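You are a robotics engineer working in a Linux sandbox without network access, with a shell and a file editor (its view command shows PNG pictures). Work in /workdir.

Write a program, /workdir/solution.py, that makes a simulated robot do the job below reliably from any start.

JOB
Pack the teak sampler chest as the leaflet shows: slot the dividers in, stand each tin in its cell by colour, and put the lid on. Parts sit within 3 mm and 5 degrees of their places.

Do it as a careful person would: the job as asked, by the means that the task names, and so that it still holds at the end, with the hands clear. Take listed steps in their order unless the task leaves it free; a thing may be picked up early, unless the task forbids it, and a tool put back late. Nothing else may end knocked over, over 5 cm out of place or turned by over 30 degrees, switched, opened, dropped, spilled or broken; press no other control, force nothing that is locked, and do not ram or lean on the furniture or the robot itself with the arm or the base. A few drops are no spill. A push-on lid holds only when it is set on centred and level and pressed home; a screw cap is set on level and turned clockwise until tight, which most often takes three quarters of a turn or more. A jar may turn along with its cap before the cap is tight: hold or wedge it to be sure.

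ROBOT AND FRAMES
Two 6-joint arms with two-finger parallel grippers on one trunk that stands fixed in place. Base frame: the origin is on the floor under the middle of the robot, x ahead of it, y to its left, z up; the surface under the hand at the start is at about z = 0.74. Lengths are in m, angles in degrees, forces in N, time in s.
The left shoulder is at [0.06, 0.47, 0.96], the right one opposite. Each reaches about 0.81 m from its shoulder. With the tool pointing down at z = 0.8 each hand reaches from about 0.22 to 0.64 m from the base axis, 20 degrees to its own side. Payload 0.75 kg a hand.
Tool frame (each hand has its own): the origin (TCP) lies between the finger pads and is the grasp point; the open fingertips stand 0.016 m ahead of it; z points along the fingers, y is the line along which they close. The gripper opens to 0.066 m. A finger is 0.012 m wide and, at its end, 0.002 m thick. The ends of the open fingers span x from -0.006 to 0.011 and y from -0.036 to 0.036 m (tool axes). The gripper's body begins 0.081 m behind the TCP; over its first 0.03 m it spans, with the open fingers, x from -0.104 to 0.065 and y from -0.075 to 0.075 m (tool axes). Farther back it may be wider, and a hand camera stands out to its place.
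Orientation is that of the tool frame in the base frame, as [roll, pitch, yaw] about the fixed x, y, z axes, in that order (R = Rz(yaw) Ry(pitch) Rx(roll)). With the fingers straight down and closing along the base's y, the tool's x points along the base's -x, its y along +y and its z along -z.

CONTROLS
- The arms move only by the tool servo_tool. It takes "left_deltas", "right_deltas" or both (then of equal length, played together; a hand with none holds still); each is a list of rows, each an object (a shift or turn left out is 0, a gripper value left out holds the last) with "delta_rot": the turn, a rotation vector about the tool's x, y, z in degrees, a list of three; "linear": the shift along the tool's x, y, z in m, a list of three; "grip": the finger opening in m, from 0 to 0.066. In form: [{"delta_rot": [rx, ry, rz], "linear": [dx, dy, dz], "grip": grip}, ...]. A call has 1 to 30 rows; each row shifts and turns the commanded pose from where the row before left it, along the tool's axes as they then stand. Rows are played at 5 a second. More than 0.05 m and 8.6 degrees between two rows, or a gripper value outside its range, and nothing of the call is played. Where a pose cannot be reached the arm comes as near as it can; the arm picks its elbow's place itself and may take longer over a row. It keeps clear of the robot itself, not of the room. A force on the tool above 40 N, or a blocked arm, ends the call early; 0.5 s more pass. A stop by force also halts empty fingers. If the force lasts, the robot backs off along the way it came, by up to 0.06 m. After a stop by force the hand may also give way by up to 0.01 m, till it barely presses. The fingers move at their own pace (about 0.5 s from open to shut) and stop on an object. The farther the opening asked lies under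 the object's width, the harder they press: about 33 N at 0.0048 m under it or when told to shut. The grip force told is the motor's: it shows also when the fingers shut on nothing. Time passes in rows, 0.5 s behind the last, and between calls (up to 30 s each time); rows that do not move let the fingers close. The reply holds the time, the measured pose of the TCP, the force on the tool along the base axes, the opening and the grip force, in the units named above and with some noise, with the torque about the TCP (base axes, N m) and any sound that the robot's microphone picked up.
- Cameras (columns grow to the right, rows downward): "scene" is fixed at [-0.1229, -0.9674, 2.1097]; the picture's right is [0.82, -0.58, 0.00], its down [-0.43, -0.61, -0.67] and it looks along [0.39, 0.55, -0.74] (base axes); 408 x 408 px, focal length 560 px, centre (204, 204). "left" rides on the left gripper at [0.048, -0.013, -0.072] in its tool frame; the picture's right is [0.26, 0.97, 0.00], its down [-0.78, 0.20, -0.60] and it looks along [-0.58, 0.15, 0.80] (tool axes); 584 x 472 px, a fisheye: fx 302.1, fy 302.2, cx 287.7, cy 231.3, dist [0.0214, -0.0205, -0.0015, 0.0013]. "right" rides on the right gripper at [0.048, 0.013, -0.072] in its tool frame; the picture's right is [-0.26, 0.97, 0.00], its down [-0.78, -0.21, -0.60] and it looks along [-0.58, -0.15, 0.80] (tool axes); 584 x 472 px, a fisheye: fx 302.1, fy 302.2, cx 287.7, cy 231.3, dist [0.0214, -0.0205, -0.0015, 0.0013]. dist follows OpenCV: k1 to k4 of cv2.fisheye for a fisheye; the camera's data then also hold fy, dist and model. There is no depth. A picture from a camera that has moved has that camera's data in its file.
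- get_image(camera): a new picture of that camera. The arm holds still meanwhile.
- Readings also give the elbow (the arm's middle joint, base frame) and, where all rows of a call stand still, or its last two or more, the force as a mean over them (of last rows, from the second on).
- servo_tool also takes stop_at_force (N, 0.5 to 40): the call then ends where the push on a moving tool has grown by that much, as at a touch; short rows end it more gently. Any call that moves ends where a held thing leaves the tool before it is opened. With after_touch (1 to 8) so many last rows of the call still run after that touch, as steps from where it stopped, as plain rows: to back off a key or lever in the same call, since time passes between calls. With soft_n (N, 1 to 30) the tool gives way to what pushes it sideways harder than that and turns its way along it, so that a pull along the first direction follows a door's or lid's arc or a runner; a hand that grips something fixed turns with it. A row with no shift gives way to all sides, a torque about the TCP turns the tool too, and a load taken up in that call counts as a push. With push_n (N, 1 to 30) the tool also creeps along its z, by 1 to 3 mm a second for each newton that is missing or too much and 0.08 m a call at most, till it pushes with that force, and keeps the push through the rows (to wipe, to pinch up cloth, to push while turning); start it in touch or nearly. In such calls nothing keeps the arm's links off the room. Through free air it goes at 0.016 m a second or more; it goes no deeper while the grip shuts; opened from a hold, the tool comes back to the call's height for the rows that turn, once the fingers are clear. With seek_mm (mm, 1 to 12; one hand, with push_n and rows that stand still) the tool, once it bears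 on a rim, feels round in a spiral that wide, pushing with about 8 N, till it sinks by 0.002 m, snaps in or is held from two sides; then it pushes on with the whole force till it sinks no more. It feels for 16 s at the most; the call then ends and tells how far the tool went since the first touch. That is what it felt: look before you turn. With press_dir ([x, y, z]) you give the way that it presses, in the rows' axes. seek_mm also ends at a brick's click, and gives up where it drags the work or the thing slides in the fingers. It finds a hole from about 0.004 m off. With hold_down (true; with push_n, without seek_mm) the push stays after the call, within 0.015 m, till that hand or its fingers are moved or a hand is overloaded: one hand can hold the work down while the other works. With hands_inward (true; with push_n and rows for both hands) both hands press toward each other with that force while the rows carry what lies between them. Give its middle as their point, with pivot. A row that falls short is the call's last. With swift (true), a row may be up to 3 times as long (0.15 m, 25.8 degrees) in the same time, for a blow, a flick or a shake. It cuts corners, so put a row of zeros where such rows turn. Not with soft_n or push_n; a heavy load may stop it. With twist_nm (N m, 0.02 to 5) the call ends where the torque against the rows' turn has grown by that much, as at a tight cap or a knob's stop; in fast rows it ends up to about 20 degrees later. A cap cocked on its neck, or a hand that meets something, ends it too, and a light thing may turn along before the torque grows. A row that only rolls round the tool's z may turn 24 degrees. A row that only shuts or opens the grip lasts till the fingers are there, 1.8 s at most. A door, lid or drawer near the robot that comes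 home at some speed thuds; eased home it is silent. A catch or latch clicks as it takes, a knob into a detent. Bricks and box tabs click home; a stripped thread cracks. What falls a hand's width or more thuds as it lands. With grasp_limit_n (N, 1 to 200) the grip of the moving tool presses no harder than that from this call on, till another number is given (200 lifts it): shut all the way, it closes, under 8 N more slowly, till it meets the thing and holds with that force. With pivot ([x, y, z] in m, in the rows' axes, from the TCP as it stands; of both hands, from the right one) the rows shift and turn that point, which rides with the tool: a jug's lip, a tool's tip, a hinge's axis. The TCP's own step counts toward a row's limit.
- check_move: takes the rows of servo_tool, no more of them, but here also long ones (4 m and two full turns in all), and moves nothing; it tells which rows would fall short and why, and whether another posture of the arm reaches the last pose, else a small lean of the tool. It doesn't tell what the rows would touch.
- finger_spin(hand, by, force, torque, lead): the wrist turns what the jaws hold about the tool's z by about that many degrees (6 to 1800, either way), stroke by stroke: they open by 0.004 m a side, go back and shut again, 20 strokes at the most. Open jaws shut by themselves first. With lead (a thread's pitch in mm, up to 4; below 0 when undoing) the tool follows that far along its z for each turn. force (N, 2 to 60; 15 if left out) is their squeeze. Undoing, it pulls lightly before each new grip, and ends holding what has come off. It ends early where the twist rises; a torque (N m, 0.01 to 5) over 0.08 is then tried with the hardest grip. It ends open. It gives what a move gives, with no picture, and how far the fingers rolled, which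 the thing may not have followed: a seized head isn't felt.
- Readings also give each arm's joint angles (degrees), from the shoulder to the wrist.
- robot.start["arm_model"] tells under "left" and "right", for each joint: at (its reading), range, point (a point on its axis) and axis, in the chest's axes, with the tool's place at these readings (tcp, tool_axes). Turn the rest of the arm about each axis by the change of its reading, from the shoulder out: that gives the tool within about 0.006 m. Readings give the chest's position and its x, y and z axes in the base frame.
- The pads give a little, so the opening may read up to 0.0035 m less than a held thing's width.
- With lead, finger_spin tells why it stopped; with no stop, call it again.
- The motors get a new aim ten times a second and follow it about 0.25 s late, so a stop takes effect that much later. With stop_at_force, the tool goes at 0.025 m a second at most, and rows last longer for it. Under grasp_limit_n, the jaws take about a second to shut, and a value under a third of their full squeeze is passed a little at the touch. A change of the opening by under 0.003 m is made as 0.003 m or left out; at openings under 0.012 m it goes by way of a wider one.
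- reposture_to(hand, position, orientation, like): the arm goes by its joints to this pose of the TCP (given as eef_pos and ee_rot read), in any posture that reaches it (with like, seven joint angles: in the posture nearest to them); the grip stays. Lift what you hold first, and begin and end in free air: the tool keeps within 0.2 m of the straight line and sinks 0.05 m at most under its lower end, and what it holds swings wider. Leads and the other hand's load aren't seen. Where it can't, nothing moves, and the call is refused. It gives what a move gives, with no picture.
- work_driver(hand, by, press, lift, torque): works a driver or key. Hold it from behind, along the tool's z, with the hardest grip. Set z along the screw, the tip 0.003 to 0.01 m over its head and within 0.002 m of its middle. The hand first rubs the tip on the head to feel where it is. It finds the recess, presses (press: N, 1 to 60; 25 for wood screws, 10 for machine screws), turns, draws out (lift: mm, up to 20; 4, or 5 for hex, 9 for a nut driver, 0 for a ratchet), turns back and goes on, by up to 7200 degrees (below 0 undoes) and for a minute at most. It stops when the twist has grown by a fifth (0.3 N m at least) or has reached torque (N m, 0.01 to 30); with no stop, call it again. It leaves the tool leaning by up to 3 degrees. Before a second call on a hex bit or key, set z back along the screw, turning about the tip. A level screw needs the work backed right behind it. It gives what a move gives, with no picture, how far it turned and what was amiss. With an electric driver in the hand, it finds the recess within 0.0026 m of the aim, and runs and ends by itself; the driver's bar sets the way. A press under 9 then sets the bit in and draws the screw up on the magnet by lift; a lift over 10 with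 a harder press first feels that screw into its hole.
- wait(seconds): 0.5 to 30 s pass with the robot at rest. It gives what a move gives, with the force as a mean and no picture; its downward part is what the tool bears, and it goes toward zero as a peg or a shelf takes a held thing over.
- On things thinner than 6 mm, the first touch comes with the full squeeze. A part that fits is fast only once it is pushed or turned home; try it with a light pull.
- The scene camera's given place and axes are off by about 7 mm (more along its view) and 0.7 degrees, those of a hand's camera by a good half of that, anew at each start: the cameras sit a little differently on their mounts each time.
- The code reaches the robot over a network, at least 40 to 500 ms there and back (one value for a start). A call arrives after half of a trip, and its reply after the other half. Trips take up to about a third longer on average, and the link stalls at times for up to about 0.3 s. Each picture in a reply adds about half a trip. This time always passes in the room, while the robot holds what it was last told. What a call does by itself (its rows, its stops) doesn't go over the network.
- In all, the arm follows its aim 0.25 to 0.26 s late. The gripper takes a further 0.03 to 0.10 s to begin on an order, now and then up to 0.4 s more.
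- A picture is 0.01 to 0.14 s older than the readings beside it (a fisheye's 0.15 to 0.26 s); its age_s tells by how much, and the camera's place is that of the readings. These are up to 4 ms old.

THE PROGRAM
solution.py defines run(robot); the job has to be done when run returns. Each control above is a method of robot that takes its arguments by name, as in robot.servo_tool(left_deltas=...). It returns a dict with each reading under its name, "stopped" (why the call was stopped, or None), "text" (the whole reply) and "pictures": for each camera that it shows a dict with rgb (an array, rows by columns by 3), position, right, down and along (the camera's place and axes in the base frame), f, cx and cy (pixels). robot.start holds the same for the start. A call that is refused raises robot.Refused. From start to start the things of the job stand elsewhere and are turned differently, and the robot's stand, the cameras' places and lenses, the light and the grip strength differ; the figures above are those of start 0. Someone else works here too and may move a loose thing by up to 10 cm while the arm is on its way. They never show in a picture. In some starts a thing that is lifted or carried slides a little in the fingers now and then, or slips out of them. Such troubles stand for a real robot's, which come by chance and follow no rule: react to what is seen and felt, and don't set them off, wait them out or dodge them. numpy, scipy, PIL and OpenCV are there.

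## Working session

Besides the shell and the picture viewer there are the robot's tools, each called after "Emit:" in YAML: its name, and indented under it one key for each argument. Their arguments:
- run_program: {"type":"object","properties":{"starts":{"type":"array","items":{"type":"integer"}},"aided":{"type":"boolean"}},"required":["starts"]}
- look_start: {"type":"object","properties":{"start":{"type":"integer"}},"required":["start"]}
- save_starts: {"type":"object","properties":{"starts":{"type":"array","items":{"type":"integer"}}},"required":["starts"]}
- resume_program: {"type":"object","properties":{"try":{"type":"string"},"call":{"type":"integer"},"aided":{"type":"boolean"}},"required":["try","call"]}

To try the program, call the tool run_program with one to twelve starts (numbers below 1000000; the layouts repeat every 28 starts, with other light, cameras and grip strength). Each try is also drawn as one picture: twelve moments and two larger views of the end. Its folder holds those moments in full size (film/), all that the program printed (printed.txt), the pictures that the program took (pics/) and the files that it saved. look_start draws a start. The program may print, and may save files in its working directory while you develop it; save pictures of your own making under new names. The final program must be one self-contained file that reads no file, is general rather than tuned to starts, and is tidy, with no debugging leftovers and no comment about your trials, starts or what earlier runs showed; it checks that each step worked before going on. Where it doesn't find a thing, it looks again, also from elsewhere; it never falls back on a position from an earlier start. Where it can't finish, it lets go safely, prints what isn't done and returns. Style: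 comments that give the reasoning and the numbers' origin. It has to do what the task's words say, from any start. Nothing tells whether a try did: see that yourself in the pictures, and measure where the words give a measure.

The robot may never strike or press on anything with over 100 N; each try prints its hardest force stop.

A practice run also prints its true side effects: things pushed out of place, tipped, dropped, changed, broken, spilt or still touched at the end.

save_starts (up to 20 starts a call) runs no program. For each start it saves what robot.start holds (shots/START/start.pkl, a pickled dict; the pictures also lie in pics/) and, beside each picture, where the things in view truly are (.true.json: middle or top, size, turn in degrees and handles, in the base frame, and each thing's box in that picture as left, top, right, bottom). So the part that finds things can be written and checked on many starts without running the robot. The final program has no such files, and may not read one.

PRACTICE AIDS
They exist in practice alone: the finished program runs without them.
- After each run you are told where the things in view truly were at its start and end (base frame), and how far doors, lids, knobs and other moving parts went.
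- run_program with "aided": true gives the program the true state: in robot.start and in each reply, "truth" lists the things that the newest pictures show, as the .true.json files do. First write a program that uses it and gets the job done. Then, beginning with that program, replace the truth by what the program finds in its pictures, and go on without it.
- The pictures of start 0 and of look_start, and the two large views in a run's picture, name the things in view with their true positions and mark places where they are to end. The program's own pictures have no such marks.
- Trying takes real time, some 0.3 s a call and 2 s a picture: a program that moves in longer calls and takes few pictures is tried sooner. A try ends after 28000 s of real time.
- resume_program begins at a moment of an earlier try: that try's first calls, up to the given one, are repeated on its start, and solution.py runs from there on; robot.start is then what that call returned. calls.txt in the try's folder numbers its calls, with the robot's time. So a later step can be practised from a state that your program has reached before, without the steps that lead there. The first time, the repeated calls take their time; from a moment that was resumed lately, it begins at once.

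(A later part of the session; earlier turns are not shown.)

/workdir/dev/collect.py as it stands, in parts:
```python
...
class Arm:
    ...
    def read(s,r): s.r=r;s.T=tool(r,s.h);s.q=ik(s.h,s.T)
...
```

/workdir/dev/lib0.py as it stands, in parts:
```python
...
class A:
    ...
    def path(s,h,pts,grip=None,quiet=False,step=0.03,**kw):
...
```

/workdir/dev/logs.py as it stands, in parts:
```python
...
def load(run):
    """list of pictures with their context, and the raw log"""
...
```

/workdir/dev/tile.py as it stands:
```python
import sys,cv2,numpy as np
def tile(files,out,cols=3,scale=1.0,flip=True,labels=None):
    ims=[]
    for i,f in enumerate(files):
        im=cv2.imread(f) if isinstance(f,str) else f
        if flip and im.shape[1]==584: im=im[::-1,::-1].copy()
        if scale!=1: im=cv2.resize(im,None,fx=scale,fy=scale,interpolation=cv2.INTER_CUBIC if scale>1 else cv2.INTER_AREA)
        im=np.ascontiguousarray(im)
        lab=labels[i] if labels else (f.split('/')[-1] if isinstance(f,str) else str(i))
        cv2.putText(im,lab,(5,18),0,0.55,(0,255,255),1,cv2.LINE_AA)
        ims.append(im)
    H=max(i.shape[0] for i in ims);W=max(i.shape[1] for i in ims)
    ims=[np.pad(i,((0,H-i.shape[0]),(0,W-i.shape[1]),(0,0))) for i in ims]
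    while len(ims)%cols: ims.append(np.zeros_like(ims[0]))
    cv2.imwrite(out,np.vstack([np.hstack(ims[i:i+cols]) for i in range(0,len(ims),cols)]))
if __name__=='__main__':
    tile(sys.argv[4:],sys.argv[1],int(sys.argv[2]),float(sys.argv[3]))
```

View /workdir/out/inside_027.png

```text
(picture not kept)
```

```bash
cd /workdir && cmp solution.py runs/027_start200/solution.py && echo same && cat > dev/trace.py <<'EOF'
"""trace.py RUN : where the hands were at each picture of a clean run, as episodes."""
import sys, glob, json, os, numpy as np
from itertools import groupby
for d in sorted(glob.glob(f'/workdir/runs/{sys.argv[1]}_start*')):
    seq = []
    for j in sorted(glob.glob(d + '/pics/*.json')):
        b = os.path.basename(j)[:-5]
        if 'true' in b or 'scene' in b: continue
        n, side = b.split('_'); m = json.load(open(j)); s = 1 if side == 'left' else -1
        C = np.stack([m['right'], m['down'], m['along']], 1)
        M = np.stack([[0.26*s, 0.97, 0], [-0.78, 0.2*s, -0.6], [-0.58, 0.15*s, 0.8]], 1)
        R = C @ M.T; tcp = np.array(m['position']) - R @ [0.048, -0.013*s, -0.072]
        bench = abs(tcp[0]-0.315) < 0.075 and abs(tcp[1]+0.005) < 0.11
        if bench: k = 'B' if tcp[2] < 0.885 else 'look'
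        elif tcp[2] < 0.80: k = 'grip'
        elif tcp[2] > 0.9: k = 'high'
        else: k = '.'
        seq.append((int(n), side[0].upper(), k, tcp))
    seq = [e for e in seq if e[2] != '.']
    out = []
    for (side, k), g in groupby(seq, lambda e: e[1:3]):
        g = list(g); t = g[-1][3]
        out.append(f"{side}{k}{len(g)}" + (f"@{g[0][0]}({t[0]:.2f},{t[1]:.2f})" if k in ('grip', 'high') else ''))
    print(os.path.basename(d)[4:], ' '.join(out), '\n')
EOF
python3 dev/trace.py 027
```

```text
same
start200 Lhigh1@0(0.33,0.12) Rhigh1@0(0.41,-0.24) Lhigh1@3(0.27,0.33) Rhigh1@7(0.27,-0.33) Lhigh1@9(0.46,0.06) Rgrip1@18(0.54,-0.06) Rlook1 Lgrip2@45(0.58,0.15) LB6 Llook1 Lgrip1@96(0.57,0.19) LB8 Llook1 Lgrip3@145(0.56,0.11) LB6 Llook1 Lhigh1@186(0.46,0.07) Rhigh1@188(0.48,-0.27) RB8 Rlook2 RB6 Rlook2 RB4 Rlook2 RB9 Rlook2 RB6 Rlook2 RB5 Rlook1 LB1 Llook1 LB3 

start201 Lhigh1@0(0.41,0.25) Rlook1 Lhigh1@3(0.27,0.33) Rhigh1@7(0.27,-0.33) Lhigh1@9(0.46,0.07) Lgrip1@16(0.49,0.16) Llook1 Lgrip1@48(0.55,0.29) LB5 Llook1 Lgrip1@91(0.54,0.25) LB18 Llook1 Lgrip2@166(0.52,0.33) LB10 Llook1 RB12 Rlook1 Lhigh1@264(0.46,0.08) Rhigh1@266(0.48,-0.26) Rlook1 RB5 Rlook2 RB6 Rlook1 Lhigh1@334(0.46,0.07) Rhigh1@336(0.48,-0.26) Lhigh1@338(0.47,0.30) Rlook1 RB7 Rlook2 RB4 Rlook1 Rgrip1@410(0.50,-0.08) Rlook1 RB5 Rlook1 Llook2 LB3 

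start202 Lhigh1@0(0.37,0.19) Rhigh1@0(0.35,-0.69) Lhigh1@3(0.27,0.33) Rhigh1@7(0.27,-0.33) Lhigh1@10(0.46,0.06) Lgrip1@18(0.52,0.13) Llook1 Lgrip2@50(0.56,0.31) LB7 Llook1 Lgrip3@104(0.55,0.27) LB7 Llook1 Lgrip1@158(0.53,0.34) LB14 Llook1 RB9 Rlook2 RB4 Rlook1 Lhigh1@273(0.45,0.07) Rhigh1@275(0.47,-0.27) Rlook1 RB7 Rlook1 Rgrip1@318(0.59,-0.11) RB15 Rlook1 Lhigh1@368(0.45,0.07) Rhigh1@370(0.48,-0.27) Lhigh1@372(0.47,0.30) Rlook2 RB4 Rlook2 RB5 Rlook2 RB7 Rlook1 LB8 

start203 Llook1 Rhigh1@0(0.35,-0.23) Lhigh1@3(0.27,0.33) Rhigh1@7(0.27,-0.33) Lhigh1@9(0.46,0.07) Rgrip1@20(0.50,-0.08) Rlook1 Lgrip4@48(0.54,0.15) LB9 Llook1 Lgrip1@111(0.53,0.19) LB7 Llook1 Lgrip2@158(0.52,0.11) LB8 Llook1 RB8 Rlook1 Lhigh1@244(0.46,0.06) Rhigh1@246(0.48,-0.27) Rlook1 RB5 Rlook1 RB6 Rlook1 RB6 Rlook2 RB6 Rlook2 RB4 Rlook1 Llook2 LB3 

start204 Lhigh1@0(0.32,0.16) Rhigh1@0(0.34,-0.71) Lhigh1@3(0.27,0.33) Rhigh1@7(0.27,-0.33) Lhigh1@10(0.46,0.07) Lgrip1@18(0.57,0.12) Llook1 Lgrip1@50(0.59,0.23) LB7 Llook1 Lgrip1@99(0.57,0.19) LB5 Llook1 Lgrip1@143(0.57,0.27) LB7 Llook1 Lhigh1@181(0.46,0.06) Rhigh1@183(0.48,-0.27) Rlook1 RB4 Rlook1 RB7 Rlook2 RB5 Rlook2 RB4 Rlook1 Rgrip1@319(0.59,-0.28) RB5 Rlook1 RB7 Rlook1 Llook2 LB3 

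start205 Lhigh1@0(0.38,0.17) Rhigh1@0(0.40,-0.22) Lhigh1@3(0.27,0.33) Rhigh1@7(0.27,-0.33) Lhigh1@9(0.46,0.06) Rgrip1@20(0.45,-0.06) Rlook1 Lgrip3@50(0.57,0.21) LB5 Llook1 Lgrip1@100(0.55,0.25) LB5 Llook1 Lgrip1@144(0.56,0.17) LB8 Llook1 Rlook1 RB8 Rlook1 Lhigh1@229(0.46,0.06) Rhigh1@231(0.47,-0.28) Rlook1 RB5 Rlook2 RB6 Rlook2 RB4 Rlook2 RB5 Rlook2 RB4 Rlook1 Llook2 LB3 

start206 Llook1 Rhigh1@0(0.37,-0.20) Lhigh1@3(0.27,0.33) Rhigh1@7(0.27,-0.33) Lhigh1@10(0.46,0.06) Rgrip1@22(0.49,-0.01) Rlook1 Lgrip1@51(0.57,0.22) LB6 Llook1 Lgrip4@99(0.55,0.18) LB12 Llook1 Lgrip2@170(0.56,0.26) LB10 Llook1 Lhigh1@216(0.45,0.08) Rhigh1@219(0.47,-0.27) RB8 Rlook2 RB5 Rlook2 RB4 Rlook2 RB6 Rlook2 RB9 Rlook2 RB7 Rlook1 Lhigh1@437(0.45,0.08) Rhigh1@439(0.48,-0.27) Lhigh1@441(0.46,0.30) Llook2 LB3 

start207 Llook1 Rhigh1@0(0.39,-0.33) Lhigh1@3(0.27,0.33) Rhigh1@7(0.27,-0.33) Lhigh1@9(0.46,0.06) Rgrip1@21(0.57,-0.15) Rlook1 Lgrip1@50(0.54,0.13) LB15 Llook1 Lgrip1@120(0.52,0.16) LB5 Llook1 Lgrip2@163(0.52,0.08) LB11 Llook1 RB6 Rlook2 RB5 Rlook2 RB5 Rlook2 RB4 Rlook2 RB4 Rlook2 RB8 Rlook2 RB4 Rlook1 RB6 Rlook1 Llook2 LB3 

start208 Lhigh1@0(0.38,0.17) Rhigh1@0(0.34,-0.70) Lhigh1@3(0.27,0.33) Rhigh1@7(0.27,-0.33) Lhigh1@10(0.46,0.06) Lgrip1@18(0.54,0.13) Llook1 Lgrip1@50(0.53,0.25) LB11 Llook1 Lgrip3@108(0.52,0.21) LB6 Llook1 Lgrip1@158(0.51,0.29) LB7 Llook1 Lhigh1@196(0.46,0.07) Rhigh1@198(0.48,-0.27) RB10 Rlook2 RB7 Rlook2 RB9 Rlook1 RB5 Rlook2 RB4 Rlook2 RB4 Rlook1 LB1 Llook1 LB3 

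start209 Lhigh1@0(0.33,0.13) Rhigh1@0(0.32,-0.16) Lhigh1@3(0.27,0.33) Rhigh1@7(0.27,-0.33) Lhigh1@9(0.46,0.07) Lgrip1@16(0.60,0.11) Llook1 Lgrip3@48(0.55,0.24) LB7 Llook1 Lgrip1@100(0.53,0.20) LB10 Llook1 Lgrip4@154(0.54,0.28) LB6 Llook1 Lhigh1@197(0.46,0.07) Rhigh1@199(0.48,-0.26) Rgrip2@209(0.59,-0.26) RB7 Rlook2 RB6 Rlook1 Rhigh2@289(0.51,-0.09) RB6 Rlook1 RB8 Rlook2 RB4 Rlook1 Rhigh2@402(0.45,-0.06) Rlook1 RB4 Rlook1 LB8 

start210 Lhigh1@0(0.32,0.16) Rlook1 Lhigh1@3(0.27,0.33) Rhigh1@7(0.27,-0.33) Lhigh1@9(0.46,0.07) Lgrip2@19(0.51,0.04) Llook1 Lgrip2@54(0.59,0.23) LB21 Llook1 Lgrip1@147(0.57,0.26) LB8 Llook1 Lgrip1@195(0.57,0.18) LB7 Llook1 Rlook1 RB5 Rlook1 Lhigh1@273(0.46,0.06) Rhigh1@275(0.47,-0.28) RB5 Rlook1 RB5 Rlook2 RB4 Rlook2 RB7 Rlook2 RB5 Rlook2 RB4 Rlook1 LB5 

start211 Lhigh1@0(0.38,0.24) Rlook1 Lhigh1@3(0.27,0.33) Rhigh1@7(0.27,-0.33) Lhigh1@9(0.46,0.07) Lgrip1@19(0.48,0.09) Llook1 Lgrip1@60(0.58,0.29) LB8 Llook1 Lgrip1@113(0.56,0.25) LB10 Llook1 Lgrip1@166(0.57,0.33) LB6 Llook1 RB6 Rlook1 Lhigh1@239(0.46,0.06) Rhigh1@241(0.48,-0.27) Rlook1 RB6 Rlook1 Rgrip2@282(0.59,-0.14) RB5 Rlook1 RB6 Rlook1 RB5 Rlook2 RB4 Rlook1 LB5 
```

```bash
cd /workdir && cat > dev/sheet.py <<'EOF'
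"""sheet.py OUT run:start:first:last ... : contact sheet of the program's pictures."""
import sys, glob, os
sys.path.insert(0, '/workdir/dev')
from tile import tile
files, labels = [], []
for spec in sys.argv[2:]:
    run, start, a, b = spec.split(':')
    for f in sorted(glob.glob(f'/workdir/runs/{run}_start{start}/pics/*.png')):
        n = int(os.path.basename(f).split('_')[0])
        if int(a) <= n <= int(b) and 'scene' not in f:
            files.append(f); labels.append(f'{start} {os.path.basename(f)[:-4]}')
print(len(files))
tile(files, sys.argv[1], 7, 0.42, labels=labels)
EOF
python3 dev/sheet.py out/s202.png 027:202:273:368; python3 dev/sheet.py out/s209.png 027:209:272:300 027:209:385:433
```

```text
36
26
```

View /workdir/out/s202.png

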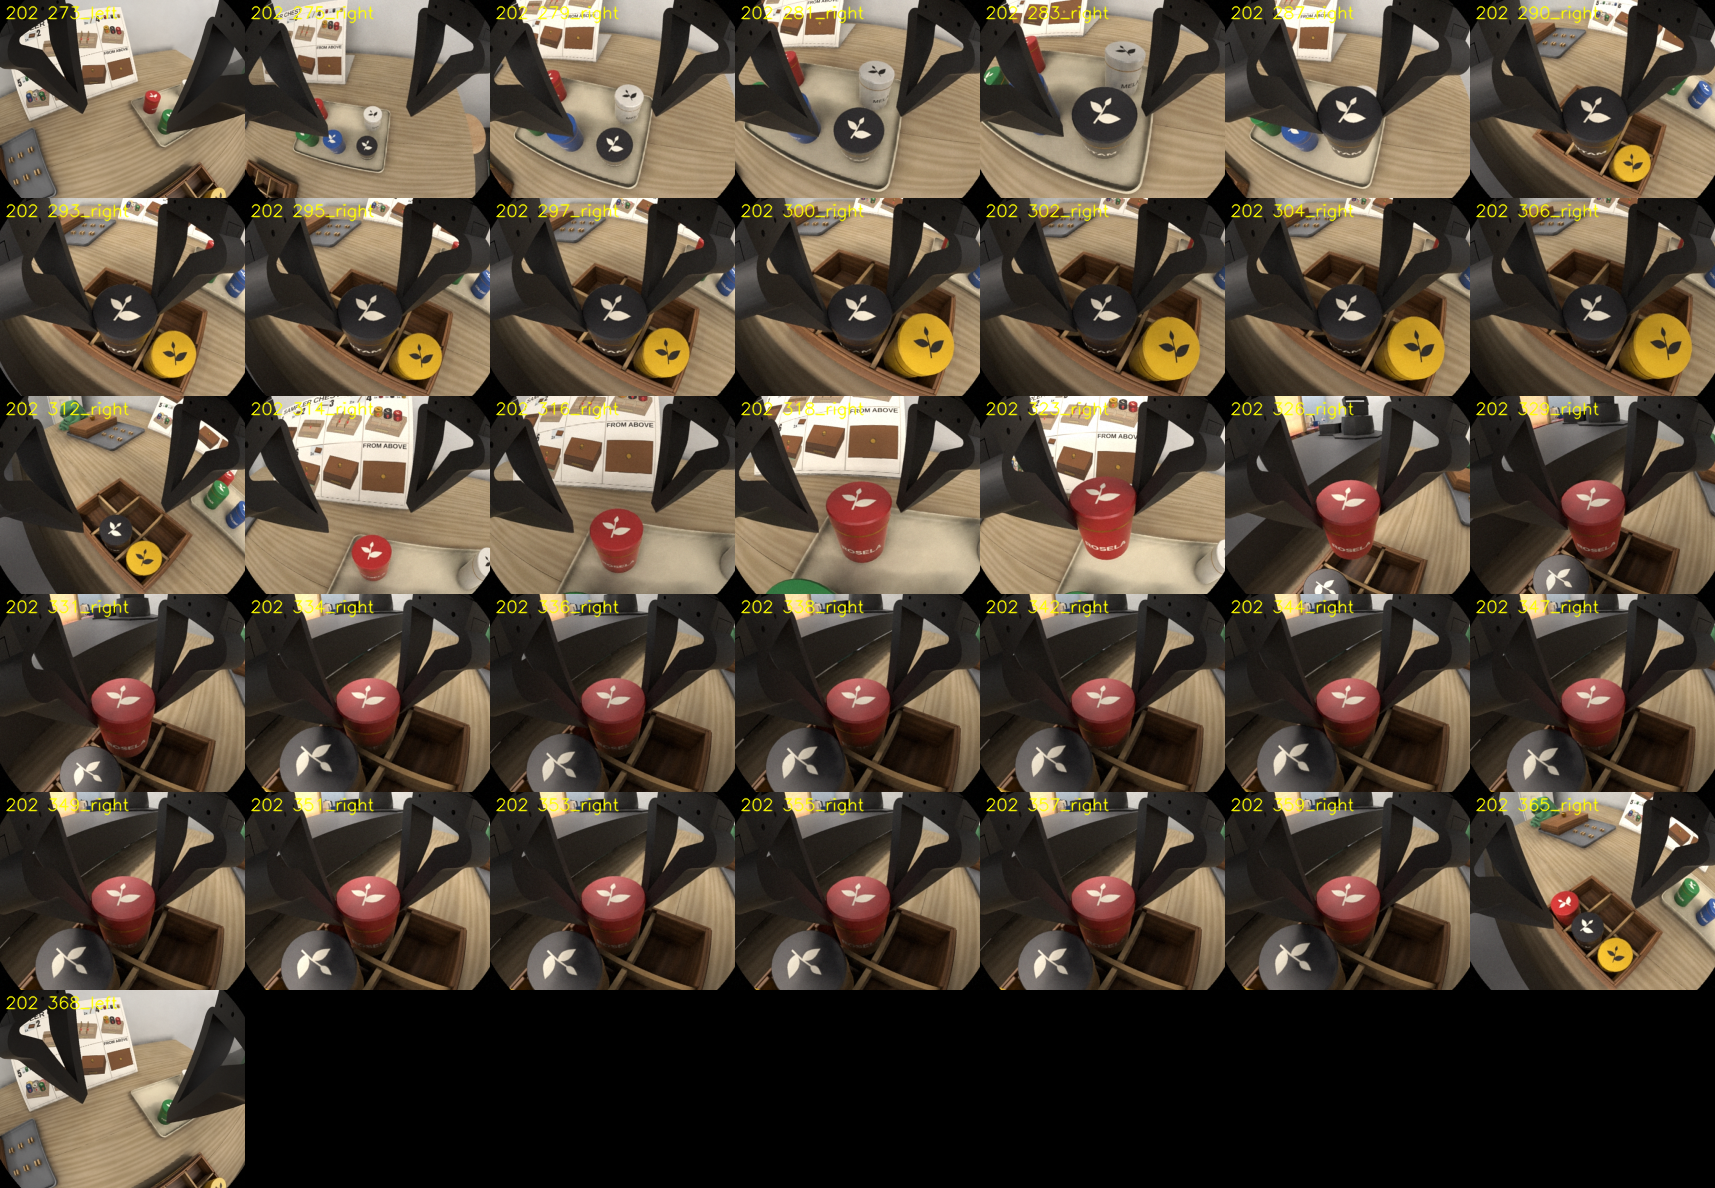

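View /workdir/out/s209.png

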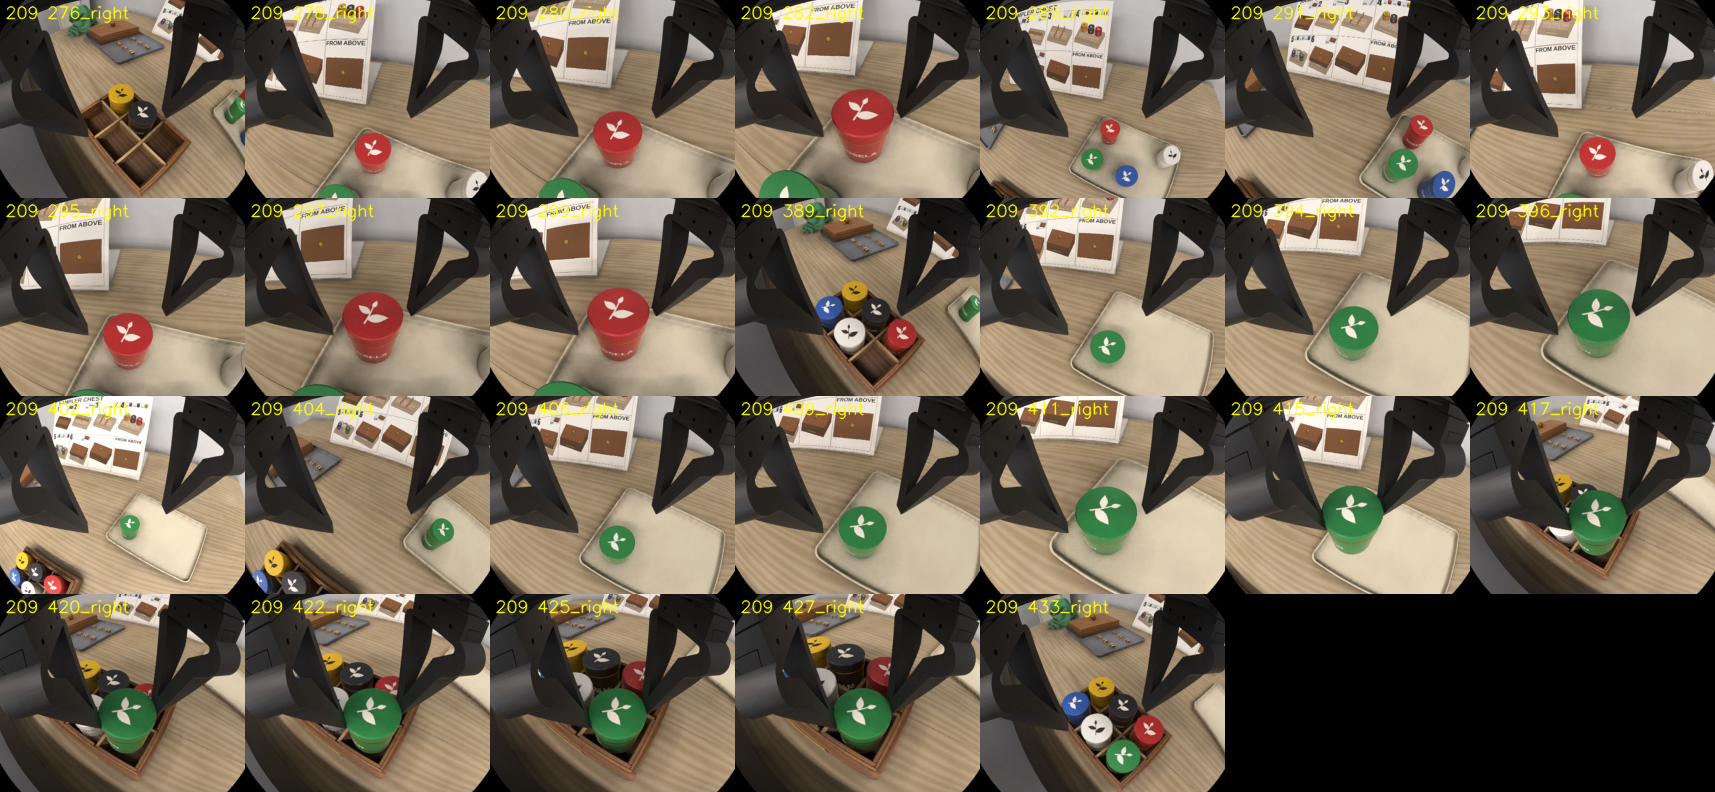

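```bash
cd /workdir && cat > dev/callsat.py <<'EOF'
import sys, glob, os
run, start, a, b = sys.argv[1:5]
d = f'/workdir/runs/{run}_start{start}'
calls = [l.split() for l in open(d + '/calls.txt')]
pics = [os.path.basename(f)[:-4] for f in sorted(glob.glob(d + '/pics/*.png')) if not os.path.basename(f).startswith('000')]
k = 0; show = False
for c in calls:
    tag = ''
    if c[3] == 'get_image':
        tag = pics[k]; k += 1
        n = int(tag.split('_')[0]); show = int(a) <= n <= int(b)
    if show: print(*c, tag)
EOF
python3 dev/callsat.py 027 209 282 289; python3 dev/callsat.py 027 209 396 402; python3 dev/sheet.py out/s207.png 027:207:205:330; python3 dev/sheet.py out/s210.png 027:210:54:140
```

```text
248 302.0 s get_image 282_right
249 303.0 s servo_tool 
250 305.6 s servo_tool 
251 308.2 s servo_tool 
252 309.0 s reposture_to 
253 310.8 s servo_tool 
254 310.8 s get_image 289_right
255 313.4 s servo_tool 
355 429.1 s get_image 396_right
356 430.1 s servo_tool 
357 432.7 s servo_tool 
358 435.1 s servo_tool 
359 435.9 s reposture_to 
360 437.6 s servo_tool 
361 437.7 s get_image 402_right
362 440.2 s servo_tool 
43
36
```

View /workdir/out/s207.png

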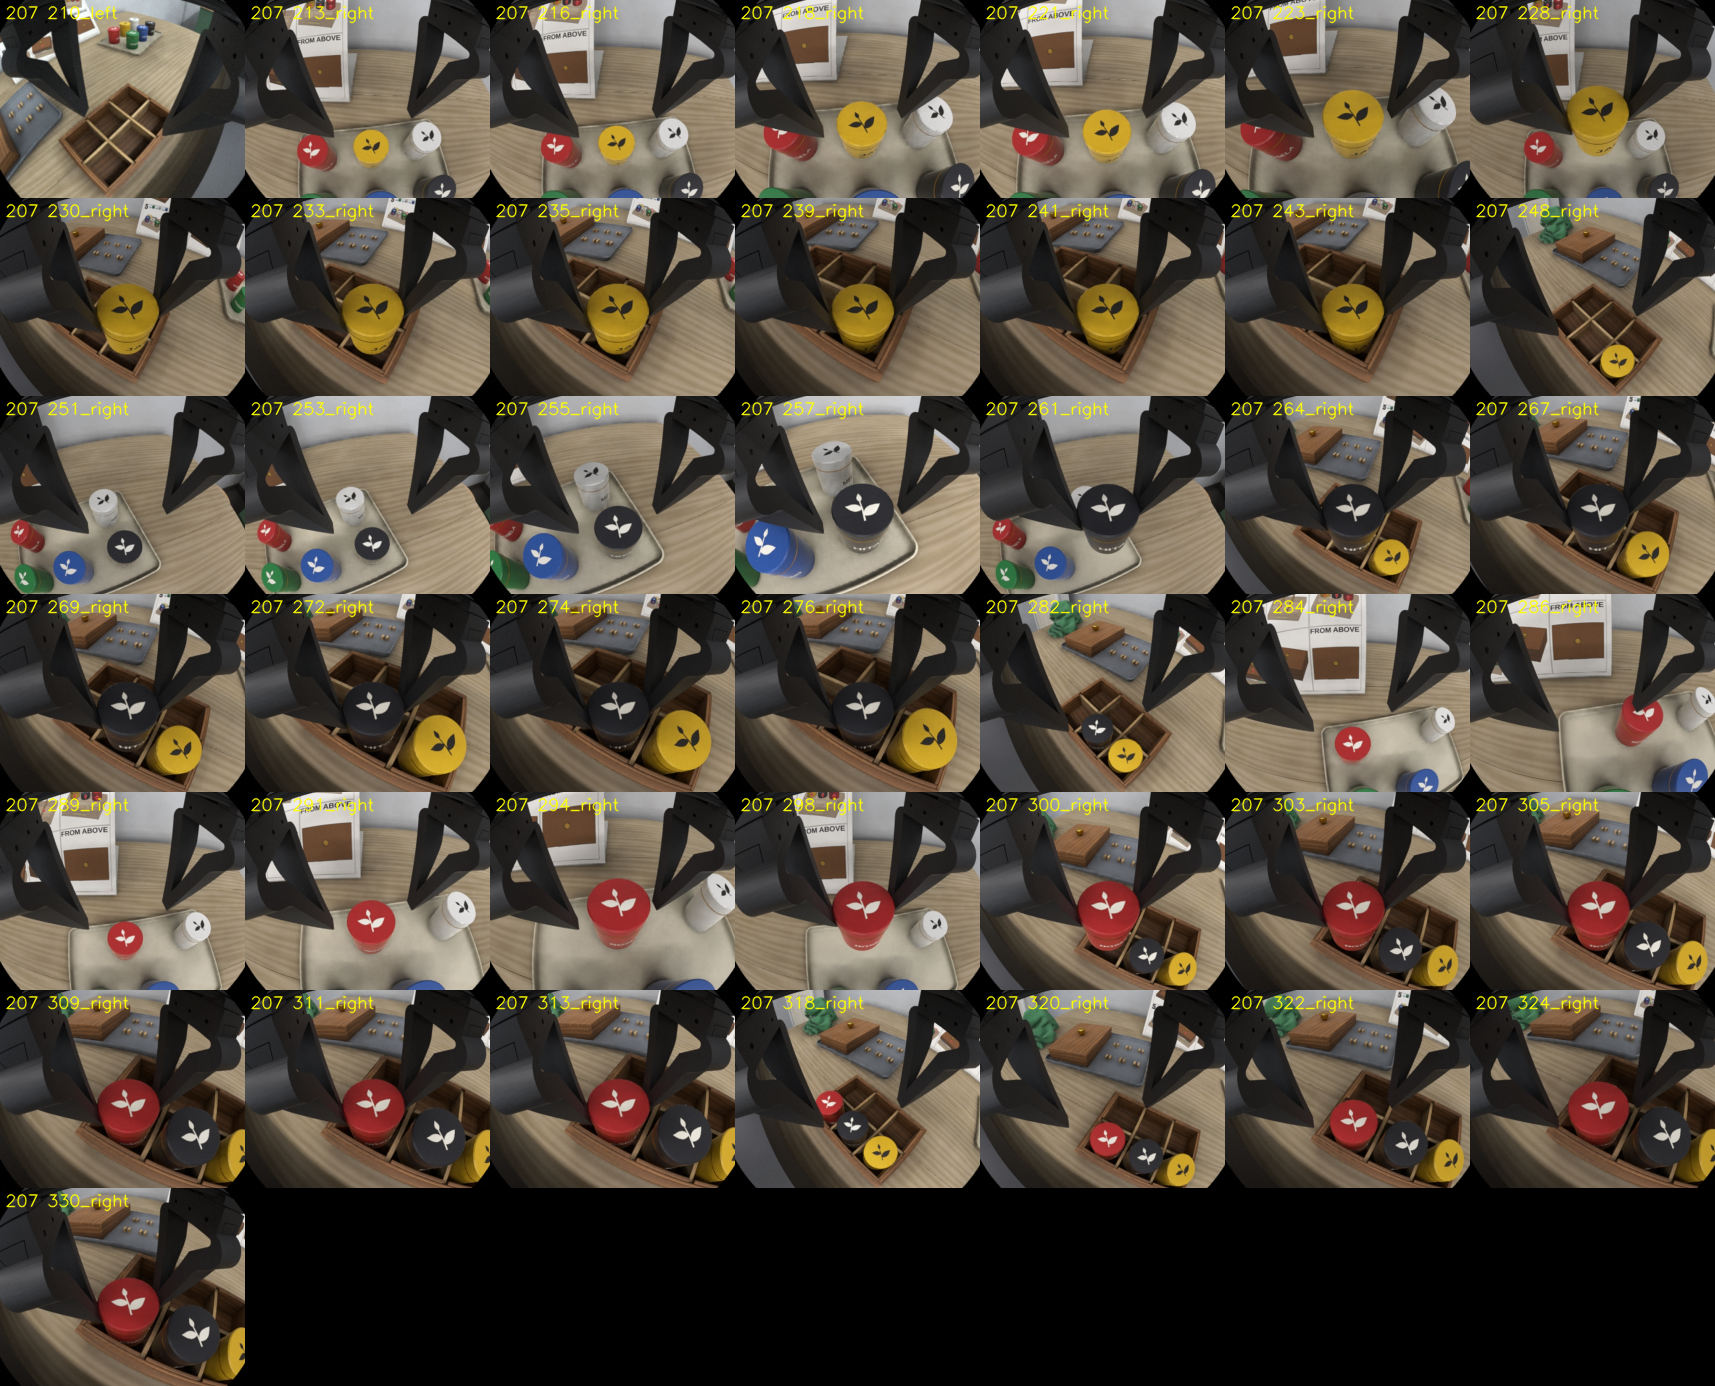

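View /workdir/out/s210.png

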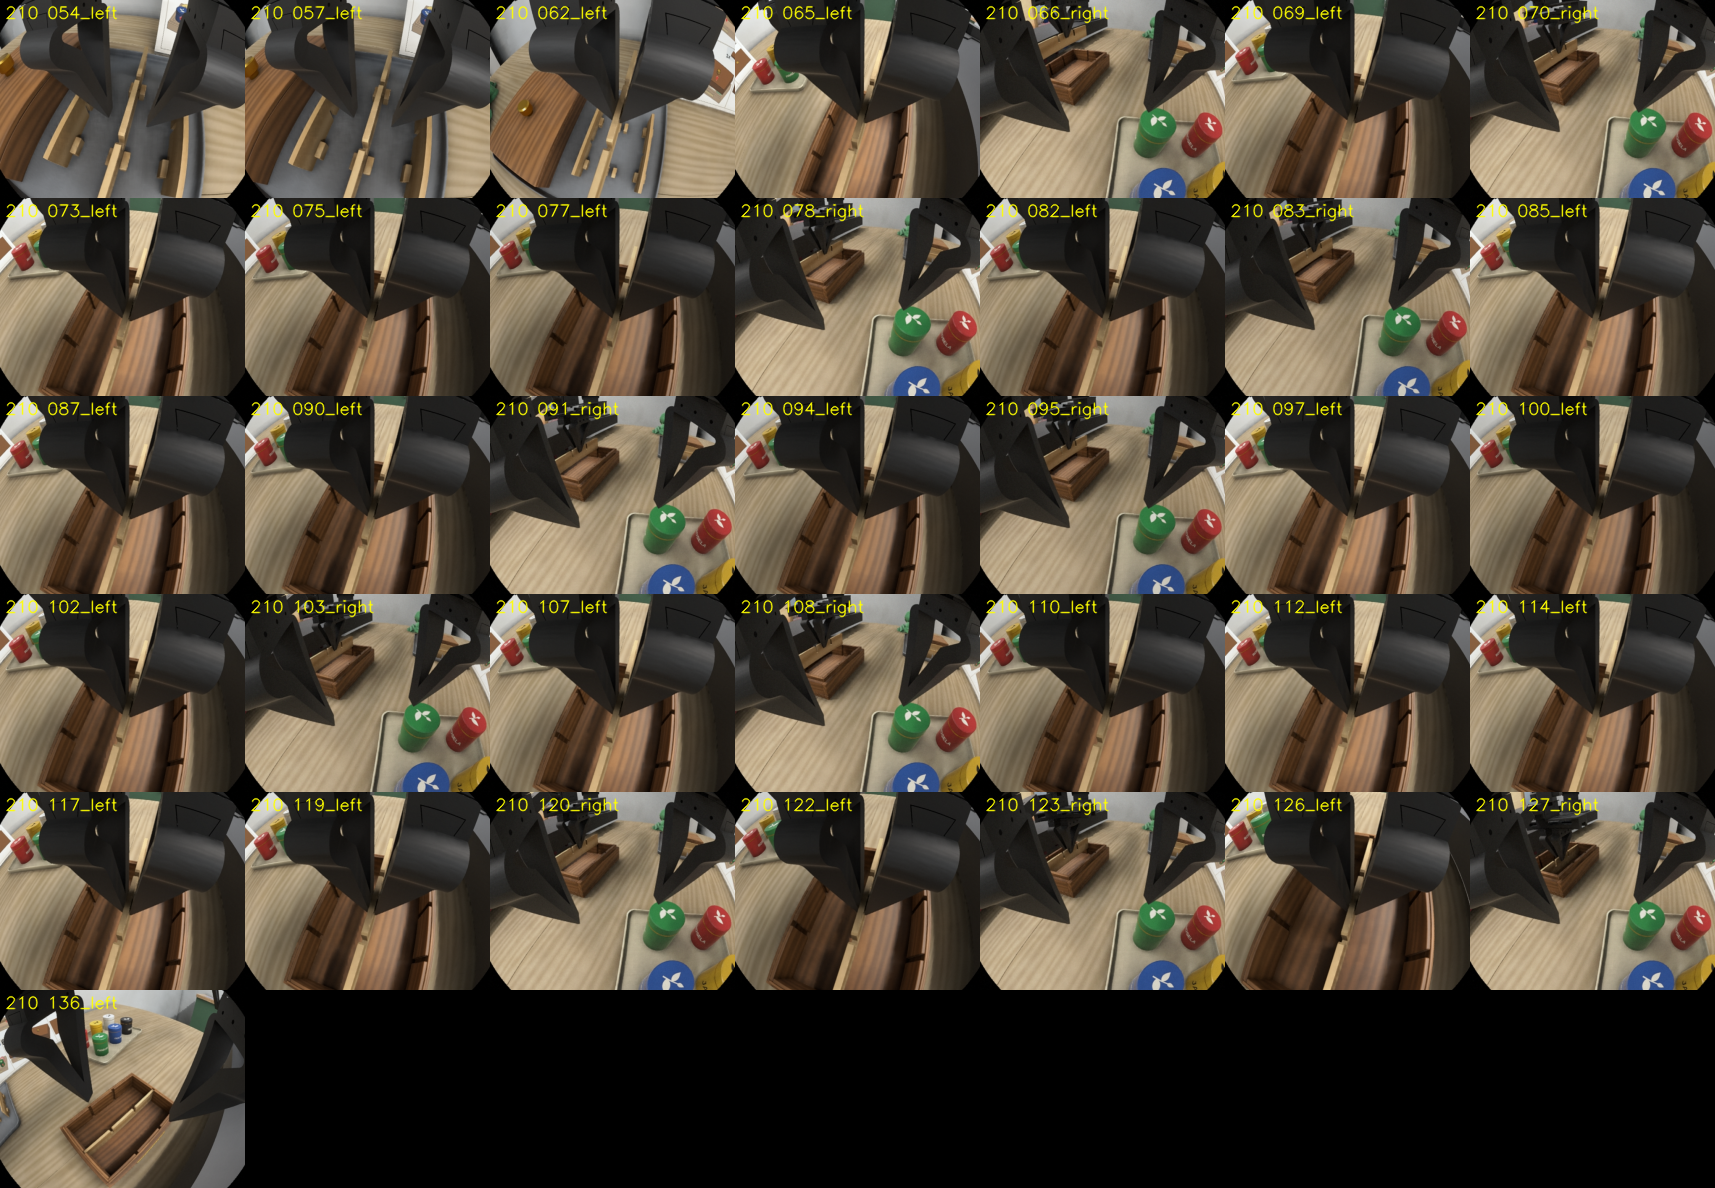

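```bash
cd /workdir && cat dev/judge.py; for s in 200 201 202 203 204 205 206 207 208 209 210 211; do echo -n "$s: "; grep reposture runs/027_start$s/calls.txt | awk '{printf "%s ", $1}'; echo; done; ls shots/29; python3 -c "
import json,glob
print(open(glob.glob('/workdir/shots/29/**/*scene*.true.json',recursive=True)[0]).read()[:900])"
```

```text
# judge.py RUNGLOB : true offsets of the parts from their seats when last seen (aided runs only)
import sys,glob,pickle,numpy as np
SEAT={'ginger tin':(-54,27),'smoked tin':(0,27),'rosella tin':(54,27),'oolong tin':(-54,-27),'jasmine tin':(0,-27),'pandan tin':(54,-27),'long divider':(0,0),'teak lid':(0,0)}
for d in sorted(glob.glob(f'/workdir/runs/{sys.argv[1]}')):
    out={};calls=pics=0
    for n,kw,r in pickle.load(open(d+'/log.pkl','rb')):
        if n=='note': continue
        calls+=1;pics+=n=='get_image'
        T=r.get('truth',[]);c=[t for t in T if t['name']=='teak chest']
        if not c: continue
        c=c[0];a=np.radians(c['yaw']);R=np.array([[np.cos(a),np.sin(a)],[-np.sin(a),np.cos(a)]])
        for t in T:
            p=R@(np.array(t['centre'][:2])-c['centre'][:2])*1000;nm=t['name']
            if nm=='short divider':
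                if abs(p).max()<60: out['short'+'-+'[int(p[0]>0)]]=(p-[27*np.sign(p[0]),0],t['centre'][2])
            elif nm in SEAT: out[nm[:4]]=(p-SEAT[nm],t['centre'][2])
    print(d.split('/')[-1],calls,pics,' '.join(f"{k}({v[0][0]:.0f},{v[0][1]:.0f},{v[1]*1000:.0f})" for k,v in out.items()))
200: 1 4 390 
201: 1 4 428 
202: 1 4 473 
203: 1 4 392 
204: 1 4 364 
205: 1 4 375 
206: 1 4 424 
207: 1 4 441 
208: 1 4 399 
209: 1 4 252 359 439 
210: 1 4 439 
211: 1 4 388 
pics
start.pkl
{"time_s": 0.0, "things": [{"name": "teak chest", "centre": [0.55, -0.03, 0.764], "size": [0.182, 0.128, 0.048], "yaw": -89.0, "tilt": 0, "foot_top_z": [0.74, 0.788], "box": [151, 194, 221, 248]}, {"name": "long divider", "centre": [0.541, 0.156, 0.76], "size": [0.164, 0.004, 0.032], "yaw": -2.0, "tilt": 0, "foot_top_z": [0.744, 0.776], "box": [126, 235, 154, 269]}, {"name": "short divider", "centre": [0.543, 0.196, 0.76], "size": [0.11, 0.004, 0.032], "yaw": -2.0, "tilt": 0, "foot_top_z": [0.744, 0.776], "box": [120, 248, 143, 277]}, {"name": "short divider", "centre": [0.54, 0.116, 0.76], "size": [0.11, 0.004, 0.032], "yaw": -2.0, "tilt": 0, "foot_top_z": [0.744, 0.776], "box": [141, 234, 163, 258]}, {"name": "ginger tin", "centre": [0.596, -0.289, 0.773], "size": [0.045, 0.045, 0.058], "yaw": -55.0, "tilt": 0, "foot_top_z": [0.744, 0.802], "box": [228, 161, 242, 182]}, {"name": "smoke
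```

```bash
cd /workdir && cp solution.py out/solution_final.py && cat > solution.py <<'EOF'
"""Practice probe: lifts the held lid straight off and prints the true offsets of all parts from their seats."""
import numpy as np
from scipy.spatial.transform import Rotation

SEAT = {'ginger tin': (-54, 27), 'smoked tin': (0, 27), 'rosella tin': (54, 27), 'oolong tin': (-54, -27),
        'jasmine tin': (0, -27), 'pandan tin': (54, -27), 'long divider': (0, 0), 'teak lid': (0, 0)}


def report(truth, names):
    c = [t for t in truth if t['name'] == 'teak chest']
    if not c:
        return {}
    c = c[0]; a = np.radians(c['yaw']); R = np.array([[np.cos(a), np.sin(a)], [-np.sin(a), np.cos(a)]])
    out = {}
    for t in truth:
        p = R @ (np.array(t['centre'][:2]) - c['centre'][:2]) * 1000; n = t['name']
        if n not in names:
            continue
        seat = (27 * np.sign(p[0]), 0) if n == 'short divider' else SEAT[n]
        key = n.split()[0] + ('-+'[int(p[0] > 0)] if n == 'short divider' else '')
        turn = '' if 'tin' in n else f",turn{(t['yaw'] - c['yaw'] + 45) % 90 - 45:.0f}"
        out[key] = f"{np.linalg.norm(p - seat):.1f}mm,z{t['centre'][2]:.3f},tilt{t['tilt']:.0f}{turn}"
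    return out


def run(robot):
    r = robot.start
    side = min(('left', 'right'), key=lambda s: r[s + '_grip_width'])
    out = report(robot.get_image(camera='scene')['truth'], ['teak lid'])
    R = Rotation.from_euler('xyz', r[side + '_ee_rot'], degrees=True).as_matrix()
    robot.servo_tool(**{side + '_deltas': [{'linear': (R[2] * 0.004).tolist()}] * 20})
    away = np.array([0.03, 0.2 if side == 'left' else -0.2, 0.03]) / 10
    robot.servo_tool(**{side + '_deltas': [{'linear': (away @ R).tolist()}] * 10})
    for camera in ('scene', 'left', 'right'):
        out |= report(robot.get_image(camera=camera)['truth'], [n for n in [*SEAT, 'short divider'] if n != 'teak lid'])
    print('PROBE', ' '.join(f'{k}({v})' for k, v in out.items()))
EOF
```

```text
(no output)
```

Emit:
resume_program:
  try: "027_start200"
  call: 390
  aided: true

```text
start 200: the program ran to its end; ended at 522 s after 6 calls; force stops 0; side effects: chest lid is still touched; picture: runs/028_start200/film.png
truly, at the start (base frame, m): teak chest middle [0.599, -0.074, 0.764], turned -106.0 degrees; long divider middle [0.578, 0.147, 0.76], turned -3.0 degrees; short divider middle [0.58, 0.187, 0.76], turned -3.0 degrees; short divider middle [0.576, 0.107, 0.76], turned -3.0 degrees; ginger tin middle [0.594, -0.33, 0.773], turned -48.0 degrees; smoked tin middle [0.526, -0.419, 0.773], turned -82.0 degrees; rosella tin middle [0.583, -0.253, 0.773], turned -65.0 degrees; oolong tin middle [0.515, -0.342, 0.773], turned -99.0 degrees; jasmine tin middle [0.606, -0.407, 0.773], turned -31.0 degrees; pandan tin middle [0.504, -0.265, 0.773], turned -116.0 degrees; teak lid middle [0.586, 0.288, 0.775], turned -3.0 degrees; tin tray middle [0.555, -0.336, 0.746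], turned -82.0 degrees; woodwork tray middle [0.582, 0.222, 0.747], turned -93.0 degrees
truly, at the end (base frame, m): teak chest middle [0.317, -0.009, 0.764], turned -90.0 degrees; long divider middle [0.317, -0.009, 0.768], turned -90.0 degrees; short divider middle [0.316, 0.018, 0.768], turned 0.0 degrees; short divider middle [0.317, -0.036, 0.768], turned 0.0 degrees; ginger tin middle [0.343, 0.045, 0.781], turned -18.0 degrees; smoked tin middle [0.345, -0.009, 0.781], turned -35.0 degrees; rosella tin middle [0.344, -0.062, 0.781], turned -49.0 degrees; oolong tin middle [0.29, 0.045, 0.781], turned -77.0 degrees; jasmine tin middle [0.289, -0.008, 0.781], turned 5.0 degrees; pandan tin middle [0.291, -0.062, 0.781], turned -100.0 degrees; teak lid middle [0.35, 0.191, 0.918], turned -90.0 degrees; tin tray middle [0.555, -0.336, 0.746], turned -82.0 degrees; woodwork tray middle [0.582, 0.223, 0.747], turned -93.0 degrees; chest leaflet middle [0.814, -0.07, 0.873], turned -90.0 degrees; green t-shirt middle [0.517, 0.502, 0.777], its own corners (two of the hem, then the upper outer ends) [[0.507, 0.419, 0.742], [0.489, 0.509, 0.742], [0.618, 0.519, 0.741], [0.442, 0.445, 0.741]], the middle of its top edge [0.586, 0.59, 0.747], 17% lying open
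PROBE teak(1.0mm,z0.811,tilt0,turn0) long(0.0mm,z0.768,tilt0,turn0) short-(1.0mm,z0.768,tilt0,turn0) short+(0.0mm,z0.768,tilt0,turn0) ginger(1.0mm,z0.781,tilt0) smoked(1.0mm,z0.781,tilt0) rosella(1.0mm,z0.781,tilt0) oolong(0.0mm,z0.781,tilt0) jasmine(1.4mm,z0.781,tilt0) pandan(1.4mm,z0.781,tilt0)
```

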